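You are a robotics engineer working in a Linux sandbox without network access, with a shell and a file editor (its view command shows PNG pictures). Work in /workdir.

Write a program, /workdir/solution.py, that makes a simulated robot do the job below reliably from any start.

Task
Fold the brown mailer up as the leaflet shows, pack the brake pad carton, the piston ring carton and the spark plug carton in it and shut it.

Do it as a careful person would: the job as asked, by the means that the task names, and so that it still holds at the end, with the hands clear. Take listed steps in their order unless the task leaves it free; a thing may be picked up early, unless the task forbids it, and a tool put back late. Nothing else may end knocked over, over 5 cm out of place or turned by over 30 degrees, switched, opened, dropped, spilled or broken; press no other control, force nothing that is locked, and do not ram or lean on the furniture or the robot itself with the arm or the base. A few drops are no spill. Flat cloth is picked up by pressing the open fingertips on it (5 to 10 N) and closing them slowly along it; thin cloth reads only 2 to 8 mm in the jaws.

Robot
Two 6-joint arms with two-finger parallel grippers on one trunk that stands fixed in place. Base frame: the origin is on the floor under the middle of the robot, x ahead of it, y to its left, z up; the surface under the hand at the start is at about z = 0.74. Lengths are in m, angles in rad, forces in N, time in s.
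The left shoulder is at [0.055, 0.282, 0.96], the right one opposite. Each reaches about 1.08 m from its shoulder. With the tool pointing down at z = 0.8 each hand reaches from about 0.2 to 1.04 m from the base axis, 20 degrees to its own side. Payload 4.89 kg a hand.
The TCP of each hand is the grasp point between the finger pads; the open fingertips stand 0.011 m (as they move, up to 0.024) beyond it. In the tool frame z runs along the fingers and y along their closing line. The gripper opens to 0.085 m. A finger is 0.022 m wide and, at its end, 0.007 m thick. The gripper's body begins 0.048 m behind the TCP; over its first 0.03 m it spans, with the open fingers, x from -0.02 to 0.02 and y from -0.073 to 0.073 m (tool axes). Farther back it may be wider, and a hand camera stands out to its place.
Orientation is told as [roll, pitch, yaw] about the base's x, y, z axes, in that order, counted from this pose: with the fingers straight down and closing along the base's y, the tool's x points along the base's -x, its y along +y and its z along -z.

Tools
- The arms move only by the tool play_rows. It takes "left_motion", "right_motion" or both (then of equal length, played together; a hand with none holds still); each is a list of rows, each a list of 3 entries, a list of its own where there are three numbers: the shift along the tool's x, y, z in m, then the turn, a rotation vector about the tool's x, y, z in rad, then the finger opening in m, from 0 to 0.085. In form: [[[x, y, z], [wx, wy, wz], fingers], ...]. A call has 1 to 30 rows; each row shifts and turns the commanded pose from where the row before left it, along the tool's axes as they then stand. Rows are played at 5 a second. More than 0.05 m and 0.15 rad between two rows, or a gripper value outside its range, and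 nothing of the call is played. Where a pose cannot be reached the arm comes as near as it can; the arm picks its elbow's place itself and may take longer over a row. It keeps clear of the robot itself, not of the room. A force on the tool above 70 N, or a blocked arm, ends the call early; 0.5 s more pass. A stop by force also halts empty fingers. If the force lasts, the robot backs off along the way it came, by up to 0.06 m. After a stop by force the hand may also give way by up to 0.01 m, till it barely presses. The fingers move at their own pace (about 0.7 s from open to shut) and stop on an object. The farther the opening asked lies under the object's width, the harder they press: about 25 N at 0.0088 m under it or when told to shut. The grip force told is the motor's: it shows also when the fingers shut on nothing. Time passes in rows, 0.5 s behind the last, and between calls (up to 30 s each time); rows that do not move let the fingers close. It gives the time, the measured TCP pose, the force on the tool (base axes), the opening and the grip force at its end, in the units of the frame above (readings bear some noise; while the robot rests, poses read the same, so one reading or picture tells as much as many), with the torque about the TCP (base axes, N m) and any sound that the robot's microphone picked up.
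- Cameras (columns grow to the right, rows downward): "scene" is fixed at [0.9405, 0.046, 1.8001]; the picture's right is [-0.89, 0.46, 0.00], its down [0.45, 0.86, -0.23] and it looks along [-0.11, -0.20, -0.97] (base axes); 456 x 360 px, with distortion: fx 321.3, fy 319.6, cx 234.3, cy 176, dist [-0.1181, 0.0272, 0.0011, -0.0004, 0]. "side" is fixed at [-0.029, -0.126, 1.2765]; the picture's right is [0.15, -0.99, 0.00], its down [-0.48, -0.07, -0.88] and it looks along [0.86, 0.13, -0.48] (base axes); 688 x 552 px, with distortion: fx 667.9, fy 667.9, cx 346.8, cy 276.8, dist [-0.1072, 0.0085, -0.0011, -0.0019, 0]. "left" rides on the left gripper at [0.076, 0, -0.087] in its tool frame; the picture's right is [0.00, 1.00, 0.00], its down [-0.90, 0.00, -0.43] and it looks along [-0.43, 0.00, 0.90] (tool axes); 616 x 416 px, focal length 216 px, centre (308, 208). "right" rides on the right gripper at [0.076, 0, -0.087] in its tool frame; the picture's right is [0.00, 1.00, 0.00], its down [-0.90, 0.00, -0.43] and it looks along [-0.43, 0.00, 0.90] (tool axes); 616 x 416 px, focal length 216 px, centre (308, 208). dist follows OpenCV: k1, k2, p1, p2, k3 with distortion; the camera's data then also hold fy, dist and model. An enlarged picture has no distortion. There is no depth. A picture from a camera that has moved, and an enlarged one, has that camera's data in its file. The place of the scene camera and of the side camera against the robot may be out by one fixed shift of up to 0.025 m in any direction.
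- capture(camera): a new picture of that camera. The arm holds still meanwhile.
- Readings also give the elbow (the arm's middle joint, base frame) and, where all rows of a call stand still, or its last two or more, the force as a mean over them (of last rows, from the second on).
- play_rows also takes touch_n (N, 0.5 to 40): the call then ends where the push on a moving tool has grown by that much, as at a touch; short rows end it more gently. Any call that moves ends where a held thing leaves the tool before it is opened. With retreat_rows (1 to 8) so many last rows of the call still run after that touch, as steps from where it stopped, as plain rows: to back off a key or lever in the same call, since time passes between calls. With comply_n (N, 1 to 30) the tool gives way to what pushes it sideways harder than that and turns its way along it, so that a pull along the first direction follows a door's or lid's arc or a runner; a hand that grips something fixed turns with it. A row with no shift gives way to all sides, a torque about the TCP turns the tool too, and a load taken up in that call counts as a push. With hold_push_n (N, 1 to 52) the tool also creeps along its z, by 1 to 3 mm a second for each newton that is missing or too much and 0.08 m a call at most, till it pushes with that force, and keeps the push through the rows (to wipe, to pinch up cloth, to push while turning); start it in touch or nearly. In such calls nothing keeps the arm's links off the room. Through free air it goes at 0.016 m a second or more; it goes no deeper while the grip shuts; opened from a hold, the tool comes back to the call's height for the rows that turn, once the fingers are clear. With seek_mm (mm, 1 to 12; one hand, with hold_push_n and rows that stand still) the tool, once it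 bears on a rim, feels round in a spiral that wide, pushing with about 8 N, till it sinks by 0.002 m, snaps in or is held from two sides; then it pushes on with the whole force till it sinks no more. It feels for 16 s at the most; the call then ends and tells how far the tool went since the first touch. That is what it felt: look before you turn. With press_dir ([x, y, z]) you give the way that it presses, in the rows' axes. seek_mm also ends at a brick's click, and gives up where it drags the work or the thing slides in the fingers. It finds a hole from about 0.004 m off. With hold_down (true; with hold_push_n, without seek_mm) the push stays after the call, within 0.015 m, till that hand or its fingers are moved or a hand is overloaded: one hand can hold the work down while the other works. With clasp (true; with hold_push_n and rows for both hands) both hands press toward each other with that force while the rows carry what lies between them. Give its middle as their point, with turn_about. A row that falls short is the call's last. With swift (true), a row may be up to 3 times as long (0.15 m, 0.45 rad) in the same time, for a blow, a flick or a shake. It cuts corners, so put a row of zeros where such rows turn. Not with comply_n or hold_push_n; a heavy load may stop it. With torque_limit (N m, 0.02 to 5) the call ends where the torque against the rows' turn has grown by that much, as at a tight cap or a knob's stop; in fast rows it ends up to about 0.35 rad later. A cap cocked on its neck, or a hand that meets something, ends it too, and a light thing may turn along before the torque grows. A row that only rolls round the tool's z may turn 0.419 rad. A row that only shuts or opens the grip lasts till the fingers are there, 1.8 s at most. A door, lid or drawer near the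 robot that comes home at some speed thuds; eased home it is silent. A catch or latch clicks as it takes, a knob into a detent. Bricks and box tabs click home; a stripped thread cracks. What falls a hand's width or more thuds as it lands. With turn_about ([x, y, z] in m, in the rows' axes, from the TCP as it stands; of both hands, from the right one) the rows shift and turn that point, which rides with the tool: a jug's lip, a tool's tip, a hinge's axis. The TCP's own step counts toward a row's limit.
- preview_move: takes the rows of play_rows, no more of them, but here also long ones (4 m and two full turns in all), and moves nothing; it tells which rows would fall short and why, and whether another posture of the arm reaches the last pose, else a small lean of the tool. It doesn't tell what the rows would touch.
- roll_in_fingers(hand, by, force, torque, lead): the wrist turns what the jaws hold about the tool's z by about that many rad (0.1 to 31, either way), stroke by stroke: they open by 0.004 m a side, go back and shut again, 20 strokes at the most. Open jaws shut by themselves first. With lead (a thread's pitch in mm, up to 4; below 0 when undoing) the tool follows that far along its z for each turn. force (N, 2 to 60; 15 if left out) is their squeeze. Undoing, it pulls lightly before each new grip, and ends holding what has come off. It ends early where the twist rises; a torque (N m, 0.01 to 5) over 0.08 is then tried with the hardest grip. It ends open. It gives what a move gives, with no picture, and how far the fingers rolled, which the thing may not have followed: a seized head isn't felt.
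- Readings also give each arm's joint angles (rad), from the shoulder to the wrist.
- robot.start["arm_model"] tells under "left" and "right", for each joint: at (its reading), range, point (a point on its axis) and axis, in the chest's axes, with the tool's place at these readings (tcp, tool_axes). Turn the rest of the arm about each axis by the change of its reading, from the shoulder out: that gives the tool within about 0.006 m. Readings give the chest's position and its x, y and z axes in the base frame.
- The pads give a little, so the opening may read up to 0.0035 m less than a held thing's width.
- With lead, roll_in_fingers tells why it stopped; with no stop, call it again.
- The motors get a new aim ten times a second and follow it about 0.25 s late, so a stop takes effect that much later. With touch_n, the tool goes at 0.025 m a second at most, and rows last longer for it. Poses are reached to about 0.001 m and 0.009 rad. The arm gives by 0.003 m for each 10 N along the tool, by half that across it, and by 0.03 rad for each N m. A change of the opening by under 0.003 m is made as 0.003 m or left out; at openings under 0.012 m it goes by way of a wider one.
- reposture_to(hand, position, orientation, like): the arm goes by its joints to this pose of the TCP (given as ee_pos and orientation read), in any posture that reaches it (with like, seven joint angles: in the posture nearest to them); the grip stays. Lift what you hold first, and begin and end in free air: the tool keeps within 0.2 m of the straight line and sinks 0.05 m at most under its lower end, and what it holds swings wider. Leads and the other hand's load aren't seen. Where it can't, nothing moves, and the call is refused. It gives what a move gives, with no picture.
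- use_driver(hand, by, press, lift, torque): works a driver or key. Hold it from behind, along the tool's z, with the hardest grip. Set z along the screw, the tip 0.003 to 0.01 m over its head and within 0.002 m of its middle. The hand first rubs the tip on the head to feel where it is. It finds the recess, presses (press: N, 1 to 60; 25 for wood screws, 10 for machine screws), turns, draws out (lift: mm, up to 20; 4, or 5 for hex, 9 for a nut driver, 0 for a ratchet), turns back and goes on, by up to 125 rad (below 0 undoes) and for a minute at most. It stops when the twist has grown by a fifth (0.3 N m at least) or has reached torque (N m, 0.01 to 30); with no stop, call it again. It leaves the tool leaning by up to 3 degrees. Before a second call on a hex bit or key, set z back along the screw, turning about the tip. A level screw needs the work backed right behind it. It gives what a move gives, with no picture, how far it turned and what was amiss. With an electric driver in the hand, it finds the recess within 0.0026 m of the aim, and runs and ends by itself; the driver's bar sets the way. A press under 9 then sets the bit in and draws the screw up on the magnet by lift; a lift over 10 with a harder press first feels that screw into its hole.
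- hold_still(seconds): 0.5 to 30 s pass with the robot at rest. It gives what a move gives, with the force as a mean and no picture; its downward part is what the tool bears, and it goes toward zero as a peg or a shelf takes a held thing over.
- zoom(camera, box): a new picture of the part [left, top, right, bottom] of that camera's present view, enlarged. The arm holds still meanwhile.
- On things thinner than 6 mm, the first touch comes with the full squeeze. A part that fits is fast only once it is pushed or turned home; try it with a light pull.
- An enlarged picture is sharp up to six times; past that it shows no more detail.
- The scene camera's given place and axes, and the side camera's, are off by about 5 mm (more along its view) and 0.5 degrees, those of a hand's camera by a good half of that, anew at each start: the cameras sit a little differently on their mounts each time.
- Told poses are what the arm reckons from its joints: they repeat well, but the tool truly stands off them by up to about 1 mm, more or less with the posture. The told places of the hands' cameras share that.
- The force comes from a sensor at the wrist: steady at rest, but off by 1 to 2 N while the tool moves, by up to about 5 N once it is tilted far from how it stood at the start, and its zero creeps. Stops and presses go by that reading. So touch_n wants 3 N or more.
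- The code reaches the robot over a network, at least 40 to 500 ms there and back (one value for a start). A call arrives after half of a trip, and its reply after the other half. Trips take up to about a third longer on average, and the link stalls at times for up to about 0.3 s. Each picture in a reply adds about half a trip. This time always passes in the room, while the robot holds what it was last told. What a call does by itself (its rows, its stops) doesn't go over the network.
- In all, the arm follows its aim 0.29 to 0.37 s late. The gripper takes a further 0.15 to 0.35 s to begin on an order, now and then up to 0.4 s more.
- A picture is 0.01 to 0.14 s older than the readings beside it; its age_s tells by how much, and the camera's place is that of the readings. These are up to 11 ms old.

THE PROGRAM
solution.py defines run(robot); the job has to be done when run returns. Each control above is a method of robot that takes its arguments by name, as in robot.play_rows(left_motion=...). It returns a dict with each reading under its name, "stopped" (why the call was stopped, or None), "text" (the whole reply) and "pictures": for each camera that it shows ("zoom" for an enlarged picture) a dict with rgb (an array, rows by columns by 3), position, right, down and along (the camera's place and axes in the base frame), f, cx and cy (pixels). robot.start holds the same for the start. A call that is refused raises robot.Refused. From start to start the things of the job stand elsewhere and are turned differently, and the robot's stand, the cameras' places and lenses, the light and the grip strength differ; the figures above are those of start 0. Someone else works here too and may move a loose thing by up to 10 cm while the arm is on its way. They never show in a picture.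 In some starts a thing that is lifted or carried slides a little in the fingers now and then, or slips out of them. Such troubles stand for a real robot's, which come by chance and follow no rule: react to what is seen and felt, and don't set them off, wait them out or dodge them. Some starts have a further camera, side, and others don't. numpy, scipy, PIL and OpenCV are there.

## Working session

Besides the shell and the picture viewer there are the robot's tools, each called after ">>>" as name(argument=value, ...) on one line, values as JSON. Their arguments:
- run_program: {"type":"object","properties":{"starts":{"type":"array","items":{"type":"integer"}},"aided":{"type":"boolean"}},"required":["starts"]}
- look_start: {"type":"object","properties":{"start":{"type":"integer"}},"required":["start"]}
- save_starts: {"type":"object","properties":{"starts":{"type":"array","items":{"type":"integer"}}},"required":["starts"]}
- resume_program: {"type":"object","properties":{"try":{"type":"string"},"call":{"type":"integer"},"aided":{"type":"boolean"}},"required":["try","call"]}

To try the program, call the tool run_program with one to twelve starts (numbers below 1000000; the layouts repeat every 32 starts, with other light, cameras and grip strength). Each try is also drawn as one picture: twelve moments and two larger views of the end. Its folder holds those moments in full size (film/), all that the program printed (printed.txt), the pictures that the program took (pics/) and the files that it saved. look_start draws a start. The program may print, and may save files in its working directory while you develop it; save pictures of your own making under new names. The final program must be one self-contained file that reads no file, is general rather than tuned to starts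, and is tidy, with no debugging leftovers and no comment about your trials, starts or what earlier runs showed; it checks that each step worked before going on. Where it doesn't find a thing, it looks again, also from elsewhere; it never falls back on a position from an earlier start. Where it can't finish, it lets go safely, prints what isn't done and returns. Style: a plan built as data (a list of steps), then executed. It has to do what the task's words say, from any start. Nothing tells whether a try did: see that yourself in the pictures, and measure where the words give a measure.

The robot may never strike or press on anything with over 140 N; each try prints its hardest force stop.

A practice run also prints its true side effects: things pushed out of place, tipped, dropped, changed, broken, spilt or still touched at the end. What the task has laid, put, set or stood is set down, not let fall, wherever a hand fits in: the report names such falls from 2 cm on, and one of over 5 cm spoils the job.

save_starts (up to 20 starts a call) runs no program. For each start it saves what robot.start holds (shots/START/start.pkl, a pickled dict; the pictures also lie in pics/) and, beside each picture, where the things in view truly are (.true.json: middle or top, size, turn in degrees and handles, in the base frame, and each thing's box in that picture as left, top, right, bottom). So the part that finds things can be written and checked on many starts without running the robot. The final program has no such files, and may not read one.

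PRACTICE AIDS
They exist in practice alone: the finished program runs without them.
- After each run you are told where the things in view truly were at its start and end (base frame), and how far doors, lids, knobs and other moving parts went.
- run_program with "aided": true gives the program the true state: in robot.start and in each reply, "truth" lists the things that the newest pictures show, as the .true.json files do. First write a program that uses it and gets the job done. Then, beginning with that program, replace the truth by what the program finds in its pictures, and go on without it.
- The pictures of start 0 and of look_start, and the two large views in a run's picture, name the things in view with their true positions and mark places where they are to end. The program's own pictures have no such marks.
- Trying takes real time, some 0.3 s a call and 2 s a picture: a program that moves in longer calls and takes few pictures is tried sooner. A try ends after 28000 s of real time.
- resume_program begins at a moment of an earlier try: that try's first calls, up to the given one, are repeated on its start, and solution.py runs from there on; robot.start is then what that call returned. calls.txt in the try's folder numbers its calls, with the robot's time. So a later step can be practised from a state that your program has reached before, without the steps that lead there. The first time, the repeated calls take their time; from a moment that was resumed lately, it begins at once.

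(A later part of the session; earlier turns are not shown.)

```bash
cd /workdir && ls . src dev tools && cat src/a_core.py
```

```text
.:
dev
pics
runs
shots
solution.py
src
start0
tmp
tools

dev:
card.py
e1.py
e10.py
e11.py
e12.py
e2.py
e3.py
e4.py
e5.py
e6.py
e7.py
e8.py
e9.py
lib.py
lib_old.py
s1.py
s2.py
t1.py

src:
a_core.py
b_vision.py

tools:
col.py
design.py
fake.py
last.sh
mk.py
montage.py
rect.py
t_surv.py
t_table.py
tables.py
tables2.py
truth.py
"""Folds a flat card mailer into a box, packs three cartons in it and shuts it.

Lengths are in mm and angles in degrees.

A *spot* is a place and turn in the plane: (x, y, yaw).
The table frame has x along the table's front edge, y across the table and z = 0 on its top.
The mailer frame has its origin under the middle of the mailer's floor and y toward the lid.
A hand *pose* is (x, y, z, azimuth, lean x, lean y, gap): the point between the fingertips,
the side that the hand's camera is on, the hand's lean from upright and the finger opening.
"""
from collections import namedtuple
from itertools import product
import re

import cv2
import numpy as np
from scipy.ndimage import uniform_filter1d
from scipy.optimize import least_squares
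from scipy.spatial.distance import cdist
from scipy.spatial.transform import Rotation

LEFT, RIGHT = -1, 1
HANDS = {LEFT: "left", RIGHT: "right"}


class Trouble(Exception):
    """A step did not go as it should."""


class Slipped(Trouble):
    """A carton has left the fingers."""


# --------------------------------------------------------------------------- geometry

def sin(angle):
    return np.sin(np.radians(angle))


def cos(angle):
    return np.cos(np.radians(angle))


def wrap(angle):
    return (angle + 180) % 360 - 180


def heading(vector):
    return np.degrees(np.arctan2(vector[1], vector[0]))


def rotation(vector):
    return Rotation.from_rotvec(np.radians(vector)).as_matrix()


def place(spot, points):
    """Points given in a spot's frame, in the frame around it."""
    points = np.array(points, float)
    c, s = cos(spot[2]), sin(spot[2])
    points[..., :2] = points[..., :2] @ np.array([[c, s], [-s, c]]) + spot[:2]
    return points


def compose(outer, inner):
    return np.r_[place(outer, inner[:2]), wrap(outer[2] + inner[2])]


def inverse(spot):
    return compose((0, 0, -spot[2]), (-spot[0], -spot[1], 0))


def blend(rows, key):
    """Interpolates a table's other columns at a value of its first one."""
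    keys, *columns = np.array(rows, float).T
    return [np.interp(key, keys, column) for column in columns]


def tool_axes(pose):
    return rotation([-pose[5], pose[4], 0]) @ rotation([0, 0, pose[3]]) @ np.diag([1, -1, -1])


def attitude(axes):
    """The azimuth and lean of a hand with these tool axes."""
    back = -axes[:, 2]
    level = max(np.hypot(*back[:2]), 1e-9)
    lean = back[:2] / level * heading([back[2], level])
    return np.r_[heading(rotation([lean[1], -lean[0], 0]) @ axes[:, 0]), lean]


def hand_pose(point, azimuth, lean=(0, 0), gap=0, part=(0, 0, 0)):
    """The pose that puts a part of the fingertips (given in tool axes) on a point."""
    pose = np.r_[point, azimuth, lean, gap].astype(float)
    pose[:3] -= tool_axes(pose) @ part
    return pose


def pushing(point, direction, azimuth, lean):
    """The pose whose shut fingertips just reach a point when they move in a direction."""
    pose = hand_pose(point, azimuth, lean)
    extent = np.abs(direction @ tool_axes(pose)) @ [11, 6.5, 0]
    return shifted(pose, *(-extent * direction))


def shifted(pose, x=0, y=0, z=0):
    return pose + [x, y, z, 0, 0, 0, 0]


def at_height(pose, z):
    return shifted(pose, z=z - pose[2])


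def with_gap(pose, gap):
    return np.r_[pose[:6], gap]


def turned(pose, vector, centre):
    turn = rotation(vector)
    return np.r_[centre + turn @ (pose[:3] - centre), attitude(turn @ tool_axes(pose)), pose[6]]


def place_pose(spot, pose):
    return np.r_[place(spot, pose[:3]), pose[3] + spot[2], place((0, 0, spot[2]), pose[4:6]), pose[6]]


# --------------------------------------------------------------------------- the things

Panel = namedtuple("Panel", "parent hinge axis outline")
Carton = namedtuple("Carton", "name colour length width height")

BRAKE = Carton("brake pad carton", "red", 84, 52, 22)
PISTON = Carton("piston ring carton", "blue", 56, 56, 18)
SPARK = Carton("spark plug carton", "yellow", 88, 24, 24)
CARTONS = (PISTON, SPARK, BRAKE)
HALF_CARD = 1.5
TABLE = np.array([1100, 550])


def cut_panels():
    """The mailer's panels as they lie in the flat blank, parents first."""
    def whole(half):
        return half + [(-x, y) for x, y in half[::-1]]

    panels = {
        "floor": Panel(None, (0, 0), (1, 0), whole([(98.3, -59), (98.3, 59)])),
        "front": Panel("floor", (0, -59), (-1, 0), whole([(95, -59), (95, -113)])),
        "back": Panel("floor", (0, 59), (1, 0), whole([(95, 59), (95, 112)])),
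        "lid": Panel("back", (0, 112), (1, 0), whole([(87, 112), (87, 226.4)])),
        "tuck": Panel("lid", (0, 226.4), (1, 0),
                      whole([(81.5, 226.4), (81.5, 255), (75.6, 269.1), (61.5, 275)])),
    }
    ear = np.array([(95, 62.5), (146, 63), (150, 67), (150, 95), (124, 109.5), (95, 111.5)])
    wing = [(87, 114), (100, 118), (112, 130), (122, 146), (131, 163), (131, 205.5), (87, 221)]
    for side, name in HANDS.items():
        for part, parent, outline in (
            ("front ear", "front", ear * (1, -1)),
            ("back ear", "back", ear),
            ("wall", "floor", [(98.3, -61), (151.3, -61), (151.3, 61), (98.3, 61)]),
            ("rim", f"{name} wall", [(151.3, -57), (158.1, -57), (158.1, 57), (151.3, 57)]),
            ("lining", f"{name} rim", [(158.1, -57), (210, -54), (210, 54), (158.1, 57)]),
            ("wing", "lid", wing),
        ):
            outline = np.array(outline) * (side, 1)
            panels[f"{name} {part}"] = Panel(parent, outline[0], (0, -side), outline)
    return panels


PANELS = cut_panels()
BLANK = np.array([point for point in product(range(-210, 211, 14), range(-112, 276, 12))
                  if any(cv2.pointPolygonTest(np.float32(panel.outline), point, False) >= 0
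                         for panel in PANELS.values())])


def slab(outline, half):
    """The two faces of a flat piece, as an array of face, corner and coordinate."""
    return np.array([np.c_[outline, np.full(len(outline), z)] for z in (-half, half)])


def mailer_shape(folds):
    """The mailer's slabs with its creases bent by the given angles."""
    frames = {None: (np.eye(3), np.array([0, 0, HALF_CARD]))}
    slabs = []
    for name, panel in PANELS.items():
        axes, origin = frames[panel.parent]
        if folds.get(name):
            bend, hinge = rotation(folds[name] * np.r_[panel.axis, 0]), np.r_[panel.hinge, 0]
            axes, origin = axes @ bend, origin + axes @ (hinge - bend @ hinge)
        frames[name] = axes, origin
        slabs.append(slab(panel.outline, HALF_CARD) @ axes.T + origin)
    return slabs


def carton_shape(carton):
    outline = np.array([(1, 1), (-1, 1), (-1, -1), (1, -1)]) * (carton.length, carton.width) / 2
    return [slab(outline, carton.height / 2) + (0, 0, carton.height / 2)]


# --------------------------------------------------------------------------- the hands

ARM_BASE = {side: np.array([60, -420 * side, 960]) for side in HANDS}


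def tip_offset(gap):
    """How far the fingertips stand beyond the TCP."""
    return np.interp(gap, [0, 20, 30, 40, 50, 60, 70, 80, 85], [24.3, 23.7, 22.9, 21.7, 20.1, 18.1, 15.7, 12.7, 11])


class Hands:
    """Moves the hands through poses that are given in the frame of a spot on the table."""

    def __init__(self, robot):
        self.robot, self.reply = robot, robot.start
        self.table, self.table_height = np.zeros(3), 740.0
        self.frame = np.zeros(3)
        self.squeeze = dict.fromkeys(HANDS, 0)
        self.opening = {side: min(85, self.gap(side)) for side in HANDS}
        self.aim = {side: self.tcp(side) for side in HANDS}

    def gap(self, side):
        return self.reply[f"{HANDS[side]}_finger_gap"] * 1000

    def force(self, side):
        return np.array(self.reply[f"{HANDS[side]}_contact_force"])

    def tcp(self, side):
        turn = Rotation.from_euler("xyz", self.reply[f"{HANDS[side]}_orientation"])
        return np.array(self.reply[f"{HANDS[side]}_ee_pos"]) * 1000, turn.as_matrix() @ np.diag([-1, 1, -1])

    def to_base(self, pose, frame):
        return shifted(place_pose(compose(self.table, frame), pose), z=self.table_height)

    def base_pose(self, side, measured=False):
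        point, axes = self.tcp(side) if measured else self.aim[side]
        gap = self.gap(side) if measured else self.opening[side]
        return np.r_[point + axes[:, 2] * tip_offset(gap), attitude(axes), gap]

    def pose(self, side, measured=False):
        pose = shifted(self.base_pose(side, measured), z=-self.table_height)
        return place_pose(inverse(compose(self.table, self.frame)), pose)

    @staticmethod
    def unwound(side, pose):
        """A base-frame pose with its azimuth counted the way that the last joint can turn."""
        middle = heading(pose[:3] - 266 * tool_axes(pose)[:, 2] - ARM_BASE[side]) + 180
        return np.r_[pose[:3], middle + wrap(pose[3] - middle), pose[4:]]

    def waypoints(self, paths, step):
        """Cuts paths into steps of one row each. None in a path is a short pause."""
        here = {side: self.unwound(side, self.base_pose(side)) for side in paths}
        steps = []
        for leg in range(max(map(len, paths.values()))):
            there, count = dict(here), 1
            for side, path in paths.items():
                if leg < len(path) and path[leg] is not None:
                    there[side] = self.unwound(side, self.to_base(path[leg], self.frame))
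                change = there[side] - here[side]
                turn = max(Rotation.from_matrix(tool_axes(pose).T @ tool_axes(pose + change / 1000)).magnitude()
                           for pose in np.linspace(here[side], there[side], 3)) * 1000
                way = np.linalg.norm(change[:3])
                tcp_way = way + 25 * turn + abs(tip_offset(there[side][6]) - tip_offset(here[side][6]))
                count = max(count, int(np.ceil(max(way / step, turn / 0.145, tcp_way / 49.5) - 1e-6)))
            steps += [{side: (here[side] + (there[side] - here[side]) * k / count, there[side][6]) for side in paths}
                      for k in range(1, count + 1)]
            here = there
        return steps

    def row(self, side, pose, gap):
        """The row that takes a hand's aim to a base-frame pose."""
        point, axes = self.aim[side]
        shift = axes.T @ (pose[:3] - tool_axes(pose)[:, 2] * tip_offset(pose[6]) - point)
        turn = Rotation.from_matrix(axes.T @ tool_axes(pose)).as_rotvec()
        shift /= max(1, np.linalg.norm(shift) / 49.9)
        turn /= max(1, np.linalg.norm(turn) / 0.1499)
        self.aim[side] = point + axes @ shift, axes @ rotation(np.degrees(turn))
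        self.opening[side] = gap
        return [list(shift / 1000), list(turn), max(0.0, gap - self.squeeze[side]) / 1000]

    def move_both(self, paths, step=42, **options):
        """Plays paths, `step` mm a row at most. Tells whether a touch ended them."""
        steps = self.waypoints(paths, step)
        while steps:
            rows = {f"{HANDS[side]}_motion": [self.row(side, *each[side]) for each in steps[:30]] for side in paths}
            self.reply = self.robot.play_rows(**rows, **options)
            text, played = self.reply["text"], 30
            if self.reply["stopped"] or "hold_push_n" in options or "out of reach" in text:
                self.aim.update({side: self.tcp(side) for side in paths})
            if "out of reach" in text:
                raise Trouble("a pose is out of reach")
            if self.reply["stopped"]:
                if "left the tool" in text:
                    if any(self.squeeze[side] for side in paths):
                        raise Slipped("a carton slipped from the fingers")
                    row = re.search(r"row (\d+)", text)
                    played = max(1, int(row.group(1)) - 1) if row else 30
                elif "touch_n" in options and "passed its limit" not in text:
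                    return True
                else:
                    raise Trouble(f"the arm was stopped ({self.reply['stopped']})")
            steps = steps[played:]
        return False

    def move(self, side, *path, **options):
        return self.move_both({side: path}, **options)

    def hold_down(self, side, force):
        """Presses straight down and keeps pressing while the other hand works."""
        down = self.aim[side][1].T @ [0, 0, -1]
        self.move(side, *[None] * 6, hold_push_n=force, hold_down=True, press_dir=list(down))

    def ease_off(self, side):
        """Ends a hold_down."""
        self.move(side, shifted(self.pose(side), z=20), None, step=10)
        self.aim[side] = self.tcp(side)
```

```bash
cd /workdir && cat src/b_vision.py && cat dev/t1.py
```

```text
# --------------------------------------------------------------------------- seeing

# Ranges of log(red / green) and log(blue / green), counted from the table's green.
COLOURS = {
    "card": ((0.28, 0.70), (-0.38, 0.08)),
    "red": ((0.70, 3.00), (-0.15, 0.60)),
    "blue": ((-2.00, 0.12), (0.45, 3.00)),
    "yellow": ((0.25, 0.70), (-3.00, -0.50)),
    "grey": ((0.14, 0.38), (0.10, 0.36)),
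}
CELL = 4
MOUNT_PLAY = np.array([3, 3, 3, 0.006, 0.006, 0.006])

Match = namedtuple("Match", "spot folds support")


class View:
    """A picture, with its camera's place in the table frame."""

    def __init__(self, picture, hands, mount):
        self.picture, self.hands, self.mount = picture, hands, mount
        self.axes = np.array([picture[name] for name in ("right", "down", "along")]).T
        level = np.log(cv2.GaussianBlur(np.asarray(picture["rgb"], np.float32), (0, 0), 0.7) + 2)
        tint = level[..., ::2] - level[..., 1:2]
        green = (tint < -0.09).all(axis=2)
        if green.sum() < 200:
            green[:] = True
        self.tint = tint - np.median(tint[green], axis=0)
        self.light = level[..., 1] - np.median(level[green][:, 1])
        self.table = np.clip((0.3 - np.linalg.norm(self.tint, axis=2)) / 0.17, 0, 1)

    def colour(self, name):
        low, high = np.array(COLOURS[name]).T
        return ((self.tint > low) & (self.tint < high)).all(axis=2).astype(np.float32)

    def ahead(self, points):
        """Table-frame points in the camera's frame."""
        points = place(self.hands.table, points) + (0, 0, self.hands.table_height)
        points = (points - np.array(self.picture["position"]) * 1000) @ self.axes
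        return points + self.mount[:3] + np.cross(self.mount[3:], points)

    def project(self, points):
        lens, points = self.picture, self.ahead(points)
        rays = points[..., :2] / np.maximum(points[..., 2:], 10)
        if lens.get("dist") is not None:
            spread = np.minimum((rays ** 2).sum(axis=-1, keepdims=True), 1.5)
            rays *= 1 + lens["dist"][0] * spread + lens["dist"][1] * spread ** 2
        return rays * (lens["f"], lens.get("fy", lens["f"])) + (lens["cx"] - 0.5, lens["cy"] - 0.5)

    def silhouette(self, slabs):
        mask = np.zeros(self.table.shape, np.uint8)
        for piece in slabs:
            corners = np.round(self.project(piece.reshape(-1, 3)) * 8).astype(np.int32)
            cv2.fillConvexPoly(mask, cv2.convexHull(corners), 1, shift=3)
        return mask


def sample(image, pixels):
    return cv2.remap(image.astype(np.float32), pixels.astype(np.float32), None, cv2.INTER_LINEAR)


def grid(xs, ys, z=0):
    return np.dstack(np.meshgrid(xs, ys, [z])).astype(float)


def outline_points(view, slabs):
    """Points on a shape's outline in a view, as weights of its corners, with outward normals."""
    corners = np.concatenate([piece.reshape(-1, 3) for piece in slabs])
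    rows, first = [], 0
    for piece in slabs:
        count = piece.shape[1]
        middle = view.project(piece).mean(axis=(0, 1))
        for a in range(count):
            b = (a + 1) % count
            cuts = int(np.linalg.norm(piece[0, a] - piece[0, b]) / 4)
            rows += [(first + a, first + b, count, (k + 0.5) / cuts, *middle) for k in range(cuts)]
        first += 2 * count
    rows = np.array(rows)
    (a, b, other), share, index = rows[:, :3].T.astype(int), rows[:, 3], np.arange(len(rows))
    weights = np.zeros((2, len(rows), len(corners)))
    for face in (0, 1):
        weights[face, index, a + face * other] = 1 - share
        weights[face, index, b + face * other] = share
    pixels = view.project(weights @ corners)
    along = view.project(weights[0] @ corners + (corners[b] - corners[a]) / 100) - pixels[0]
    normals = along[:, ::-1] * (1, -1) / (np.linalg.norm(along, axis=1, keepdims=True) + 1e-9)
    normals *= np.sign(((pixels.mean(axis=0) - rows[:, 4:]) * normals).sum(axis=1, keepdims=True))
    outer = (pixels * normals).sum(axis=2).argmax(axis=0)
    beside = pixels[outer, index, None] + normals[:, None] * np.array([[2.0], [4.0]])
    free = (sample(1 - view.silhouette(slabs), beside) > 0.9).all(axis=1)
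    return weights[outer, index][free], normals[free]


def find_edges(view, colour, slabs, reach):
    """Where the thing's colour meets the table, within `reach` pixels of a shape's outline."""
    weights, normals = outline_points(view, slabs)
    pixels = view.project(weights @ np.concatenate([piece.reshape(-1, 3) for piece in slabs]))
    if not len(pixels):
        return weights, normals, pixels
    offsets = np.arange(-reach - 4, reach + 4.1, 0.5)
    lines = pixels[:, None] + normals[:, None] * offsets[:, None]
    table = sample(view.table, lines)
    inside = uniform_filter1d(sample(colour, lines), 7, axis=1)[:, 4:-12]
    outside = uniform_filter1d(table, 7, axis=1)[:, 12:-4]
    offsets, index = offsets[8:-8], np.arange(len(pixels))
    best = (inside * outside - 0.2 * np.abs(offsets) / reach).argmax(axis=1)
    balance = uniform_filter1d(table, 11, axis=1)[:, 8:-8][index, best]
    edges = pixels + normals * (offsets[best] + 5.5 * (0.5 - balance))[:, None]
    clear = (inside * outside)[index, best] > 0.45
    return weights[clear], normals[clear], edges[clear]


def match(views, colour, shape, spot, folds=None, loose=(), reaches=(12, 6, 3, 3), calibrate=False):
    """Fits a shape's spot, its loose creases and, if asked, the cameras' mounts to the views."""
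    folds = folds or {}
    colours = [view.colour(colour) for view in views]
    mounts = list({id(view.mount): view.mount for view in views}.values()) if calibrate else []
    expected = np.r_[spot, [folds.get(name, 0) for name in loose], np.zeros(6 * len(mounts)), 0]
    play = np.r_[100, 100, 100, np.full(len(loose), 4), np.tile(MOUNT_PLAY / 3, len(mounts)), 0.1]

    def model(scaled):
        values = expected + scaled * play
        for mount, correction in zip(mounts, values[3 + len(loose):-1].reshape(-1, 6)):
            mount[:] = correction
        bent = {**folds, **dict(zip(loose, values[3:]))}
        return [place(values[:3], piece) for piece in shape(bent)], values, bent

    def misses(scaled, edges):
        slabs, values, _ = model(scaled)
        corners = np.concatenate([piece.reshape(-1, 3) for piece in slabs])
        return np.concatenate([((view.project(weights @ corners) - pixels) * normals).sum(axis=1) + values[-1]
                               for view, (weights, normals, pixels) in zip(views, edges)])

    def costs(scaled, edges, scale):
        miss = misses(scaled, edges)
        return np.r_[np.sign(miss) * scale * np.sqrt(np.log1p((miss / scale) ** 2)), scaled]

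    scaled = np.zeros(len(play))
    for reach in reaches:
        slabs = model(scaled)[0]
        edges = [find_edges(view, image, slabs, reach) for view, image in zip(views, colours)]
        scaled = least_squares(costs, scaled, args=(edges, reach / 3), method="lm", ftol=1e-3).x
    support = int((np.abs(misses(scaled, edges)) < 1).sum())
    _, values, bent = model(scaled)
    return Match(np.r_[values[:2], wrap(values[2])], bent, support)


def find_table(view):
    """The table's front left corner, as a spot: a green top of its size, with no green around it."""
    cell, count = 10, 181
    axis = np.arange(1 - count, count) * cell
    cells = grid(axis, axis)
    green = sample(view.table, view.project(cells))
    ahead = (np.linalg.norm(cells, axis=2) < 1100) & (cells[..., 1] > TABLE[1] / 2)
    options = []
    for yaw in np.arange(-180, 0, 1.5):
        aligned = sample(green, place((0, 0, yaw), cells)[..., :2] / cell + count - 1)
        top, wider = (cv2.boxFilter(aligned, -1, (TABLE // cell + rim).tolist(), normalize=False) for rim in (1, 11))
        score = (top - 4 * (wider - top)) * ahead
        middle = cells[np.unravel_index(score.argmax(), score.shape)]
        options.append((score.max(), compose((0, 0, yaw), middle - np.r_[TABLE / 2, 0])))
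    score, spot = max(options, key=lambda option: option[0])
    if score * cell ** 2 < 0.1 * TABLE.prod():
        raise Trouble("the table is not in sight")
    return spot


def edge_points(views, cells):
    """Where each column of cells first comes onto the table."""
    points = []
    for view in views:
        pixels = view.project(cells)
        green, bright = sample(view.table, pixels), sample(view.light > -0.9, pixels)
        for column, first in enumerate(np.argmax(green > 0.5, axis=0)):
            if 5 < first < len(cells) - 10 and bright[first - 5, column] \
                    and green[first + 3:first + 9, column].min() > 0.7:
                points.append(cells[first - 1:first + 1, column, :2].mean(axis=0))
    if len(points) < 15:
        raise Trouble("the table's edge is not in sight")
    return np.float32(points)


def find_corner(views):
    """The table's front left corner more exactly, from views taken over the table."""
    across = np.arange(-60, 60)
    front = edge_points(views, grid(np.arange(60, TABLE[0] - 200, 8), across))
    end = edge_points(views, grid(across, np.arange(60, TABLE[1] - 60, 8)).swapaxes(0, 1))
    dx, dy, x, y = cv2.fitLine(front, cv2.DIST_L1, 0, 0.01, 0.001).ravel()
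    edge = np.array([x, y, np.degrees(np.arctan(dy / dx))], float)
    return compose(edge, (np.median(place(inverse(edge), end)[:, 0]), 0, 0))


def find_patches(views, images, z=0, depth=TABLE[1]):
    """Patches over the table that the images mark and no view shows as bare, largest first."""
    cells = grid(np.arange(0, TABLE[0], CELL), np.arange(5, depth, CELL), z)
    pixels = [view.project(cells) for view in views]
    marked = sum(sample(image, at) > 0.5 for image, at in zip(images, pixels))
    bare = sum(sample(view.table, at) > 0.8 for view, at in zip(views, pixels))
    mask = cv2.morphologyEx(((marked > 0) & (bare == 0)).astype(np.uint8), cv2.MORPH_CLOSE, np.ones((3, 3)))
    count, labels = cv2.connectedComponents(cv2.morphologyEx(mask, cv2.MORPH_OPEN, np.ones((3, 3))))
    return sorted((cells[labels == label][:, :2] for label in range(1, count)), key=len, reverse=True)


def find_blank(views):
    """The spot of the flat mailer, wherever it lies."""
    patches = find_patches(views, [view.colour("card") for view in views])
    if not patches or len(patches[0]) * CELL ** 2 < 30000:
        raise Trouble("the mailer is not in sight")
    seen = patches[0][::len(patches[0]) // 300]
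    guesses = [compose(np.r_[seen.mean(axis=0), yaw], np.r_[-BLANK.mean(axis=0), 0]) for yaw in range(0, 360, 12)]
    for spot, _ in product(guesses, range(12)):
        laid = place(spot, BLANK)
        spot[:2] += 3 * (seen - laid[cdist(seen, laid).argmin(axis=1)]).mean(axis=0)
    guesses.sort(key=lambda spot: cdist(seen, place(spot, BLANK)).min(axis=1).mean())
    return max((match(views, "card", mailer_shape, spot) for spot in guesses[:5]), key=lambda fit: fit.support).spot


def find_carton(views, carton):
    """The spot of a carton on the table, or None."""
    best = Match(None, {}, 15)
    for points in find_patches(views, [view.colour(carton.colour) for view in views], carton.height / 2):
        if 0.3 < len(points) * CELL ** 2 / (carton.length * carton.width) < 4:
            middle, _, yaw = cv2.minAreaRect(points.astype(np.float32))
            fits = [match(views, carton.colour, lambda _: carton_shape(carton), np.r_[middle, yaw + turn],
                          reaches=(16, 8, 4, 4)) for turn in (0, 45, 90, 135)]
            best = max([best, *fits], key=lambda fit: fit.support)
    return best.spot


def find_leaflet(views):
    """The left end, right end and front of the leaflet's stand."""
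    paper = [view.colour("grey") * (view.light > 0.15) for view in views]
    patches = find_patches(views, paper, depth=TABLE[1] - 30)
    if not patches or len(patches[0]) * CELL ** 2 < 8000:
        return TABLE[[0, 0, 1]]
    low, high = np.percentile(patches[0], [0.5, 99.5], axis=0)
    return np.array([low[0], high[0], low[1]])


def disagreement(views, fit):
    """The area in mm² where the views show card beside a fitted mailer, or table in its place."""
    cells = place(fit.spot, grid(np.arange(-280, 280, 2), np.arange(-160, 340, 2)))
    on_table = (cells[..., 0] > 10) & (cells[..., 1] > 10)
    slabs = [place(fit.spot, piece) for piece in mailer_shape(fit.folds)]
    areas = []
    for view in views:
        pixels = view.project(cells)
        covered = sample(view.silhouette(slabs), pixels) > 0.5
        _, labels = cv2.connectedComponents(((sample(view.colour("card"), pixels) > 0.5) & on_table).astype(np.uint8))
        card = (labels > 0) & np.isin(labels, labels[covered])
        wrong = np.where(covered, (sample(view.table, pixels) > 0.5) & on_table, card).astype(np.uint8)
        areas.append(4 * int(cv2.morphologyEx(wrong, cv2.MORPH_OPEN, np.ones((5, 5))).sum()))
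    return max(areas)


import pickle
def run(robot):
    H=Hands(robot); mounts={n:np.zeros(6) for n in('left','right','scene','side')}
    V=[View(p,H,mounts[n]) for n,p in robot.start['pictures'].items()]
    H.table=find_table(V[0]); out=[]
    def snap():
        for n in('left','right'): out.append((n,robot.capture(camera=n)['pictures'][n]))
    def cam(x,y,z,az,lean): return hand_pose((x,y,z),az,lean,0,(76,0,-111))
    H.move_both({LEFT:[cam(230,70,440,90,(0,-33))],RIGHT:[cam(600,50,420,90,(0,-33))]}); snap()
    s=find_blank([View(p,H,mounts[n]) for n,p in out]); c=place(s,(0,50))
    H.move_both({LEFT:[cam(c[0]-200,min(c[1],300),300,180,(-10,0))],RIGHT:[cam(min(c[0]+130,620),max(c[1]-170,20),300,-60,(0,0))]}); snap()
    pickle.dump(out,open('views.pkl','wb'))
```

```bash
cd /workdir && cat dev/lib.py
```

```text
import numpy as np, json, cv2, pickle
from scipy.spatial.transform import Rotation as Rot
np.set_printoptions(precision=1, suppress=True, linewidth=200)
def print(*a):
    open('log.txt','a').write(' '.join(str(x) for x in a)+'\n')
R0=np.diag([-1.,1,-1])
H=('left','right')
BASE={'left':np.array([60,420.]),'right':np.array([60,-420.])}
def sin(a): return np.sin(np.radians(a))
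def cos(a): return np.cos(np.radians(a))
def wrap(a): return (a+180)%360-180
def rz(a): return Rot.from_euler('z',a,degrees=True).as_matrix()
def unit(v): v=np.array(v,float); return v/np.linalg.norm(v)
def tipoff(g):
    return float(np.interp(g,[0,10,20,30,40,50,60,70,80,85],[24.3,24.2,23.7,22.9,21.7,20.1,18.1,15.7,12.7,11]))
def axes(az,lx,ly):
    return Rot.from_rotvec(np.radians([-ly,lx,0])).as_matrix()@rz(az-180)@R0
def pose(p,az,lean=(0,0),gap=0,at=(0,0,0)):
    return np.r_[np.array(p,float)-axes(az,*lean)@np.array(at,float),az,lean,gap]
def rot(ax,a): return Rot.from_euler(ax,a,degrees=True).as_matrix()
def att(R):
    b=-R[:,2]; l=b[:2]/max(np.hypot(*b[:2]),1e-9)*np.degrees(np.arctan2(np.hypot(*b[:2]),b[2]))
    x=Rot.from_rotvec(np.radians([l[1],-l[0],0])).apply(R[:,0])
    return np.degrees(np.arctan2(x[1],x[0])),l
def corners(q):
    R=axes(*q[3:6]); return q[:3]+np.array([R@np.array([x,sy*(q[6]/2+y),0]) for x in(-11,11) for sy in(-1,1) for y in(0,6.5)])
def low(p,az,lean=(0,0),gap=0):
    q=pose(p,az,lean,gap); q[2]+=p[2]-corners(q)[:,2].min(); return q
def up(q,dz): q=q.copy(); q[2]+=dz; return q
def atz(q,z): q=q.copy(); q[2]=z; return q
def sh(q,d): q=q.copy(); q[:3]+=d; return q
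def gp(q,g): q=q.copy(); q[6]=g; return q
SHORT={'front wall':'F','back wall':'B','lid':'Lid','tuck flap':'T','left front ear':'LFE','right front ear':'RFE','left back ear':'LBE','right back ear':'RBE',
 'left outer wall':'LO','left wall top':'LT','left inner wall':'LI','right outer wall':'RO','right wall top':'RT','right inner wall':'RI','left lid wing':'LW','right lid wing':'RW'}
class Rig:
    def __init__(s,robot):
        s.r=robot; s.last=robot.start; s.cmd={}; s.g={}
        s.T={}
        for h in H:
            s.cmd[h]=s.meas(h); s.g[h]=min(85,s.last[h+'_finger_gap']*1000)
            if s.g[h]<5: s.g[h]=0
        s.o=np.array([0,0,740.]); s.M=np.eye(3); s.n=0; s.yaw=0
        s.upd(s.last)
    def upd(s,r):
        s.fresh={t['name'].replace('brown mailer ',''):t for t in r.get('truth',[])}
        s.T.update(s.fresh)
    def frame_truth(s):
        m=s.T['brown mailer']; s.frame(m['centre'][0]*1000,m['centre'][1]*1000,m['yaw'])
    def frame(s,x,y,yaw): s.o=np.array([x,y,740.]); s.M=rz(yaw); s.yaw=yaw; print('frame',x,y,yaw)
    def meas(s,h):
        return np.array(s.last[h+'_ee_pos'])*1000, Rot.from_euler('xyz',s.last[h+'_orientation']).as_matrix()@R0
    def unwrap(s,h,q):
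        d=BASE[h]-(s.o+s.M@q[:3]-266*s.M@axes(*q[3:6])[:,2])[:2]; mid=np.degrees(np.arctan2(-d[1],-d[0]))+180-s.yaw
        q=np.array(q,float); q[3]=mid+wrap(q[3]-mid); return q
    def at(s,h,cmd=True):
        p,R=s.cmd[h] if cmd else s.meas(h)
        g=s.g[h] if cmd else s.last[h+'_finger_gap']*1000
        p=s.M.T@(p+R[:,2]*tipoff(g)-s.o); R=s.M.T@R; b=-R[:,2]
        l=b[:2]/max(np.hypot(*b[:2]),1e-9)*np.degrees(np.arctan2(np.hypot(*b[:2]),b[2]))
        x=Rot.from_rotvec(np.radians([l[1],-l[0],0])).apply(R[:,0])
        return s.unwrap(h,np.r_[p,np.degrees(np.arctan2(x[1],x[0])),l,g])
    def force(s,h): return s.M.T@np.array(s.last[h+'_contact_force'])
    def sync(s,*W):
        for h in W: s.cmd[h]=s.meas(h)
    def go(s,left=None,right=None,v=42,w=8.3,quiet=False,**kw):
        W={h:(x if isinstance(x,list) else [x]) for h,x in zip(H,(left,right)) if x is not None}
        n=max(len(x) for x in W.values())
        seq={h:[] for h in W}
        cur={h:s.at(h) for h in W}
        for i in range(n):
            nxt={}; k=1
            vi=v[i] if isinstance(v,list) else v
            for h in W:
                a=cur[h]; b=nxt[h]=s.unwrap(h,W[h][i]) if i<len(W[h]) and W[h][i] is not None else a
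                m=(a+b)/2; e=(b-a)*1e-3
                ang=max(np.degrees(Rot.from_matrix(axes(*x[3:6]).T@axes(*(x+e)[3:6])).magnitude())*1e3 for x in(a,m,b))
                k=max(k,int(np.ceil(np.linalg.norm(b[:3]-a[:3])/vi-1e-6)),int(np.ceil(ang/w-1e-6)),int(np.ceil((np.linalg.norm(b[:3]-a[:3])+abs(tipoff(a[6])-tipoff(b[6]))+.43*ang)/49.5)))
            for h in W:
                a,b=cur[h],nxt[h]
                for j in range(1,k+1):
                    q=a+(b-a)*j/k; R=s.M@axes(*q[3:6])
                    seq[h].append((s.o+s.M@q[:3]-R[:,2]*tipoff(q[6]),R,b[6]))
            cur=nxt
        N=len(next(iter(seq.values())))
        i=-30
        while i+30<N:
            i+=30
            args={}; st={h:s.cmd[h] for h in W}
            for h in W:
                p,R=s.cmd[h]; rows=[]
                for q,Q,g in seq[h][i:i+30]:
                    d=R.T@(q-p); w_=Rot.from_matrix(R.T@Q).as_rotvec(); d*=min(1,49.9/(np.linalg.norm(d)+1e-9)); w_*=min(1,.1499/(np.linalg.norm(w_)+1e-9))
                    rows.append([list(d/1000),list(w_),float(g)/1000]); p,R=p+R@d,R@Rot.from_rotvec(w_).as_matrix()
                s.cmd[h]=(p,R); s.g[h]=g; args[h+'_motion']=rows
            s.last=r=s.r.play_rows(**args,**kw); s.n+=1; s.upd(r)
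            extra=[l for l in r['text'].split('\n') if not any(l.startswith(x) for x in('time','left_','right_','chest','left joints','right joints','stops so far','hardest press'))]
            if extra: print('   >>',[e[:140] for e in extra])
            if r['stopped'] or 'hold_push_n' in kw or 'comply_n' in kw:
                for h in W:
                    m=s.meas(h)
                    if r['stopped']:
                        P=[st[h]]+[q[:2] for q in seq[h][i:i+30]]; best=None
                        for a,b in zip(P,P[1:]):
                            d=b[0]-a[0]; t=np.clip((m[0]-a[0])@d/max(d@d,1e-9),0,1); q=a[0]+t*d
                            Q=a[1]@Rot.from_rotvec(Rot.from_matrix(a[1].T@b[1]).as_rotvec()*t).as_matrix()
                            e=np.linalg.norm(q-m[0])+50*Rot.from_matrix(Q.T@m[1]).magnitude()
                            if best is None or e<best[0]: best=(e,q,Q)
                        s.cmd[h]=best[1:] if best[0]<3 else m
                    else: s.cmd[h]=m
            if r['stopped'] and 'left the tool' in r['text']:
                import re; i+=int(re.search(r'row (\d+)',r['text']+' row 30').group(1))-31; s.sync(*W); continue
            if r['stopped']: break
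        if not quiet or r['stopped']: s.say(tuple(W))
        if r['stopped'] and 'touch_n' not in kw and 'left the tool' not in r['text'] or 'out of reach' in r['text']: s.look('side','fail',(0,0,50),250); raise RuntimeError('stop')
        return r
    def mv(s,h,path,**kw): return s.go(**{h:path},**kw)
    def say(s,W=H):
        f=lambda v,k=1:','.join(f'{x:.{k}f}' for x in v)
        o=[]
        for h in W:
            m=s.at(h,False); e=(m-s.at(h))[:3]
            o.append(f"{h[0].upper()} {f(m[:2],0)},{m[2]:.1f} F {f(s.force(h),0)} g{m[6]:.0f}"+(' ERR'+f(e,0) if np.linalg.norm(e)>2.5 else ''))
        print(f"#{s.n} t{s.last['time']:.0f}",*o,'|',s.angles())
    def angles(s,all=False):
        P=s.__dict__.setdefault('P',{}); o=[]
        for n in SHORT:
            if n in s.fresh and (abs(s.fresh[n]['now']-P.get(n,0))>=1.5 or all and abs(s.fresh[n]['now'])>=1):
                P[n]=s.fresh[n]['now']; o.append(f"{SHORT[n]}={P[n]:.0f}")
        if 'brown mailer' in s.fresh:
            m=s.fresh['brown mailer']; d=s.M.T@(np.array(m['centre'])*1000-s.o)
            t=f"@({d[0]:.0f},{d[1]:.0f},{d[2]:.0f}) {wrap(m['yaw']-s.yaw):.0f}"+(f" tilt{m['tilt']}" if m['tilt'] else '')
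            if t!=P.get('m'): o.append(t); P['m']=t
        return ' '.join(o)
    def pic(s,cam,name,box=None):
        r=s.r.zoom(camera=cam,box=[int(b) for b in box]) if box is not None else s.r.capture(camera=cam)
        s.n+=1; s.upd(r); p=list(r['pictures'].values())[0]
        cv2.imwrite(name+'.png',p['rgb'][:,:,::-1]); pickle.dump({**p,'truth':dict(s.T)},open(name+'.pkl','wb')); print('  pic',name,s.angles()); return p
    def look(s,cam,name,at=(0,30,40),rad=200):
        c=CAMS[cam]; d=(s.o+s.M@np.array(at,float))/1000-c['position']; z=d@c['along']
        u,v=c['cx']+c['f']*(d@c['right'])/z,c['cy']+c['f']*(d@c['down'])/z; k=c['f']*rad/1000/z
        Hh,Ww=c['shape']
        return s.pic(cam,name,[max(0,u-k),max(0,v-k*.78),min(Ww,u+k),min(Hh,v+k*.78)])
    def hold(s,h,n=15):
        return s.go(**{h:[None]*6},hold_push_n=n,hold_down=True,press_dir=list(s.cmd[h][1].T@[0,0,-1]))
    def free(s,h,dz=20):
        s.mv(h,[up(s.at(h),dz),None],v=10,quiet=True); s.sync(h)
    def wait(s,t):
        s.last=s.r.hold_still(seconds=t); s.n+=1; s.upd(s.last); s.say()
    def ang(s,n): return s.T.get(n,{'now':99})['now']
```

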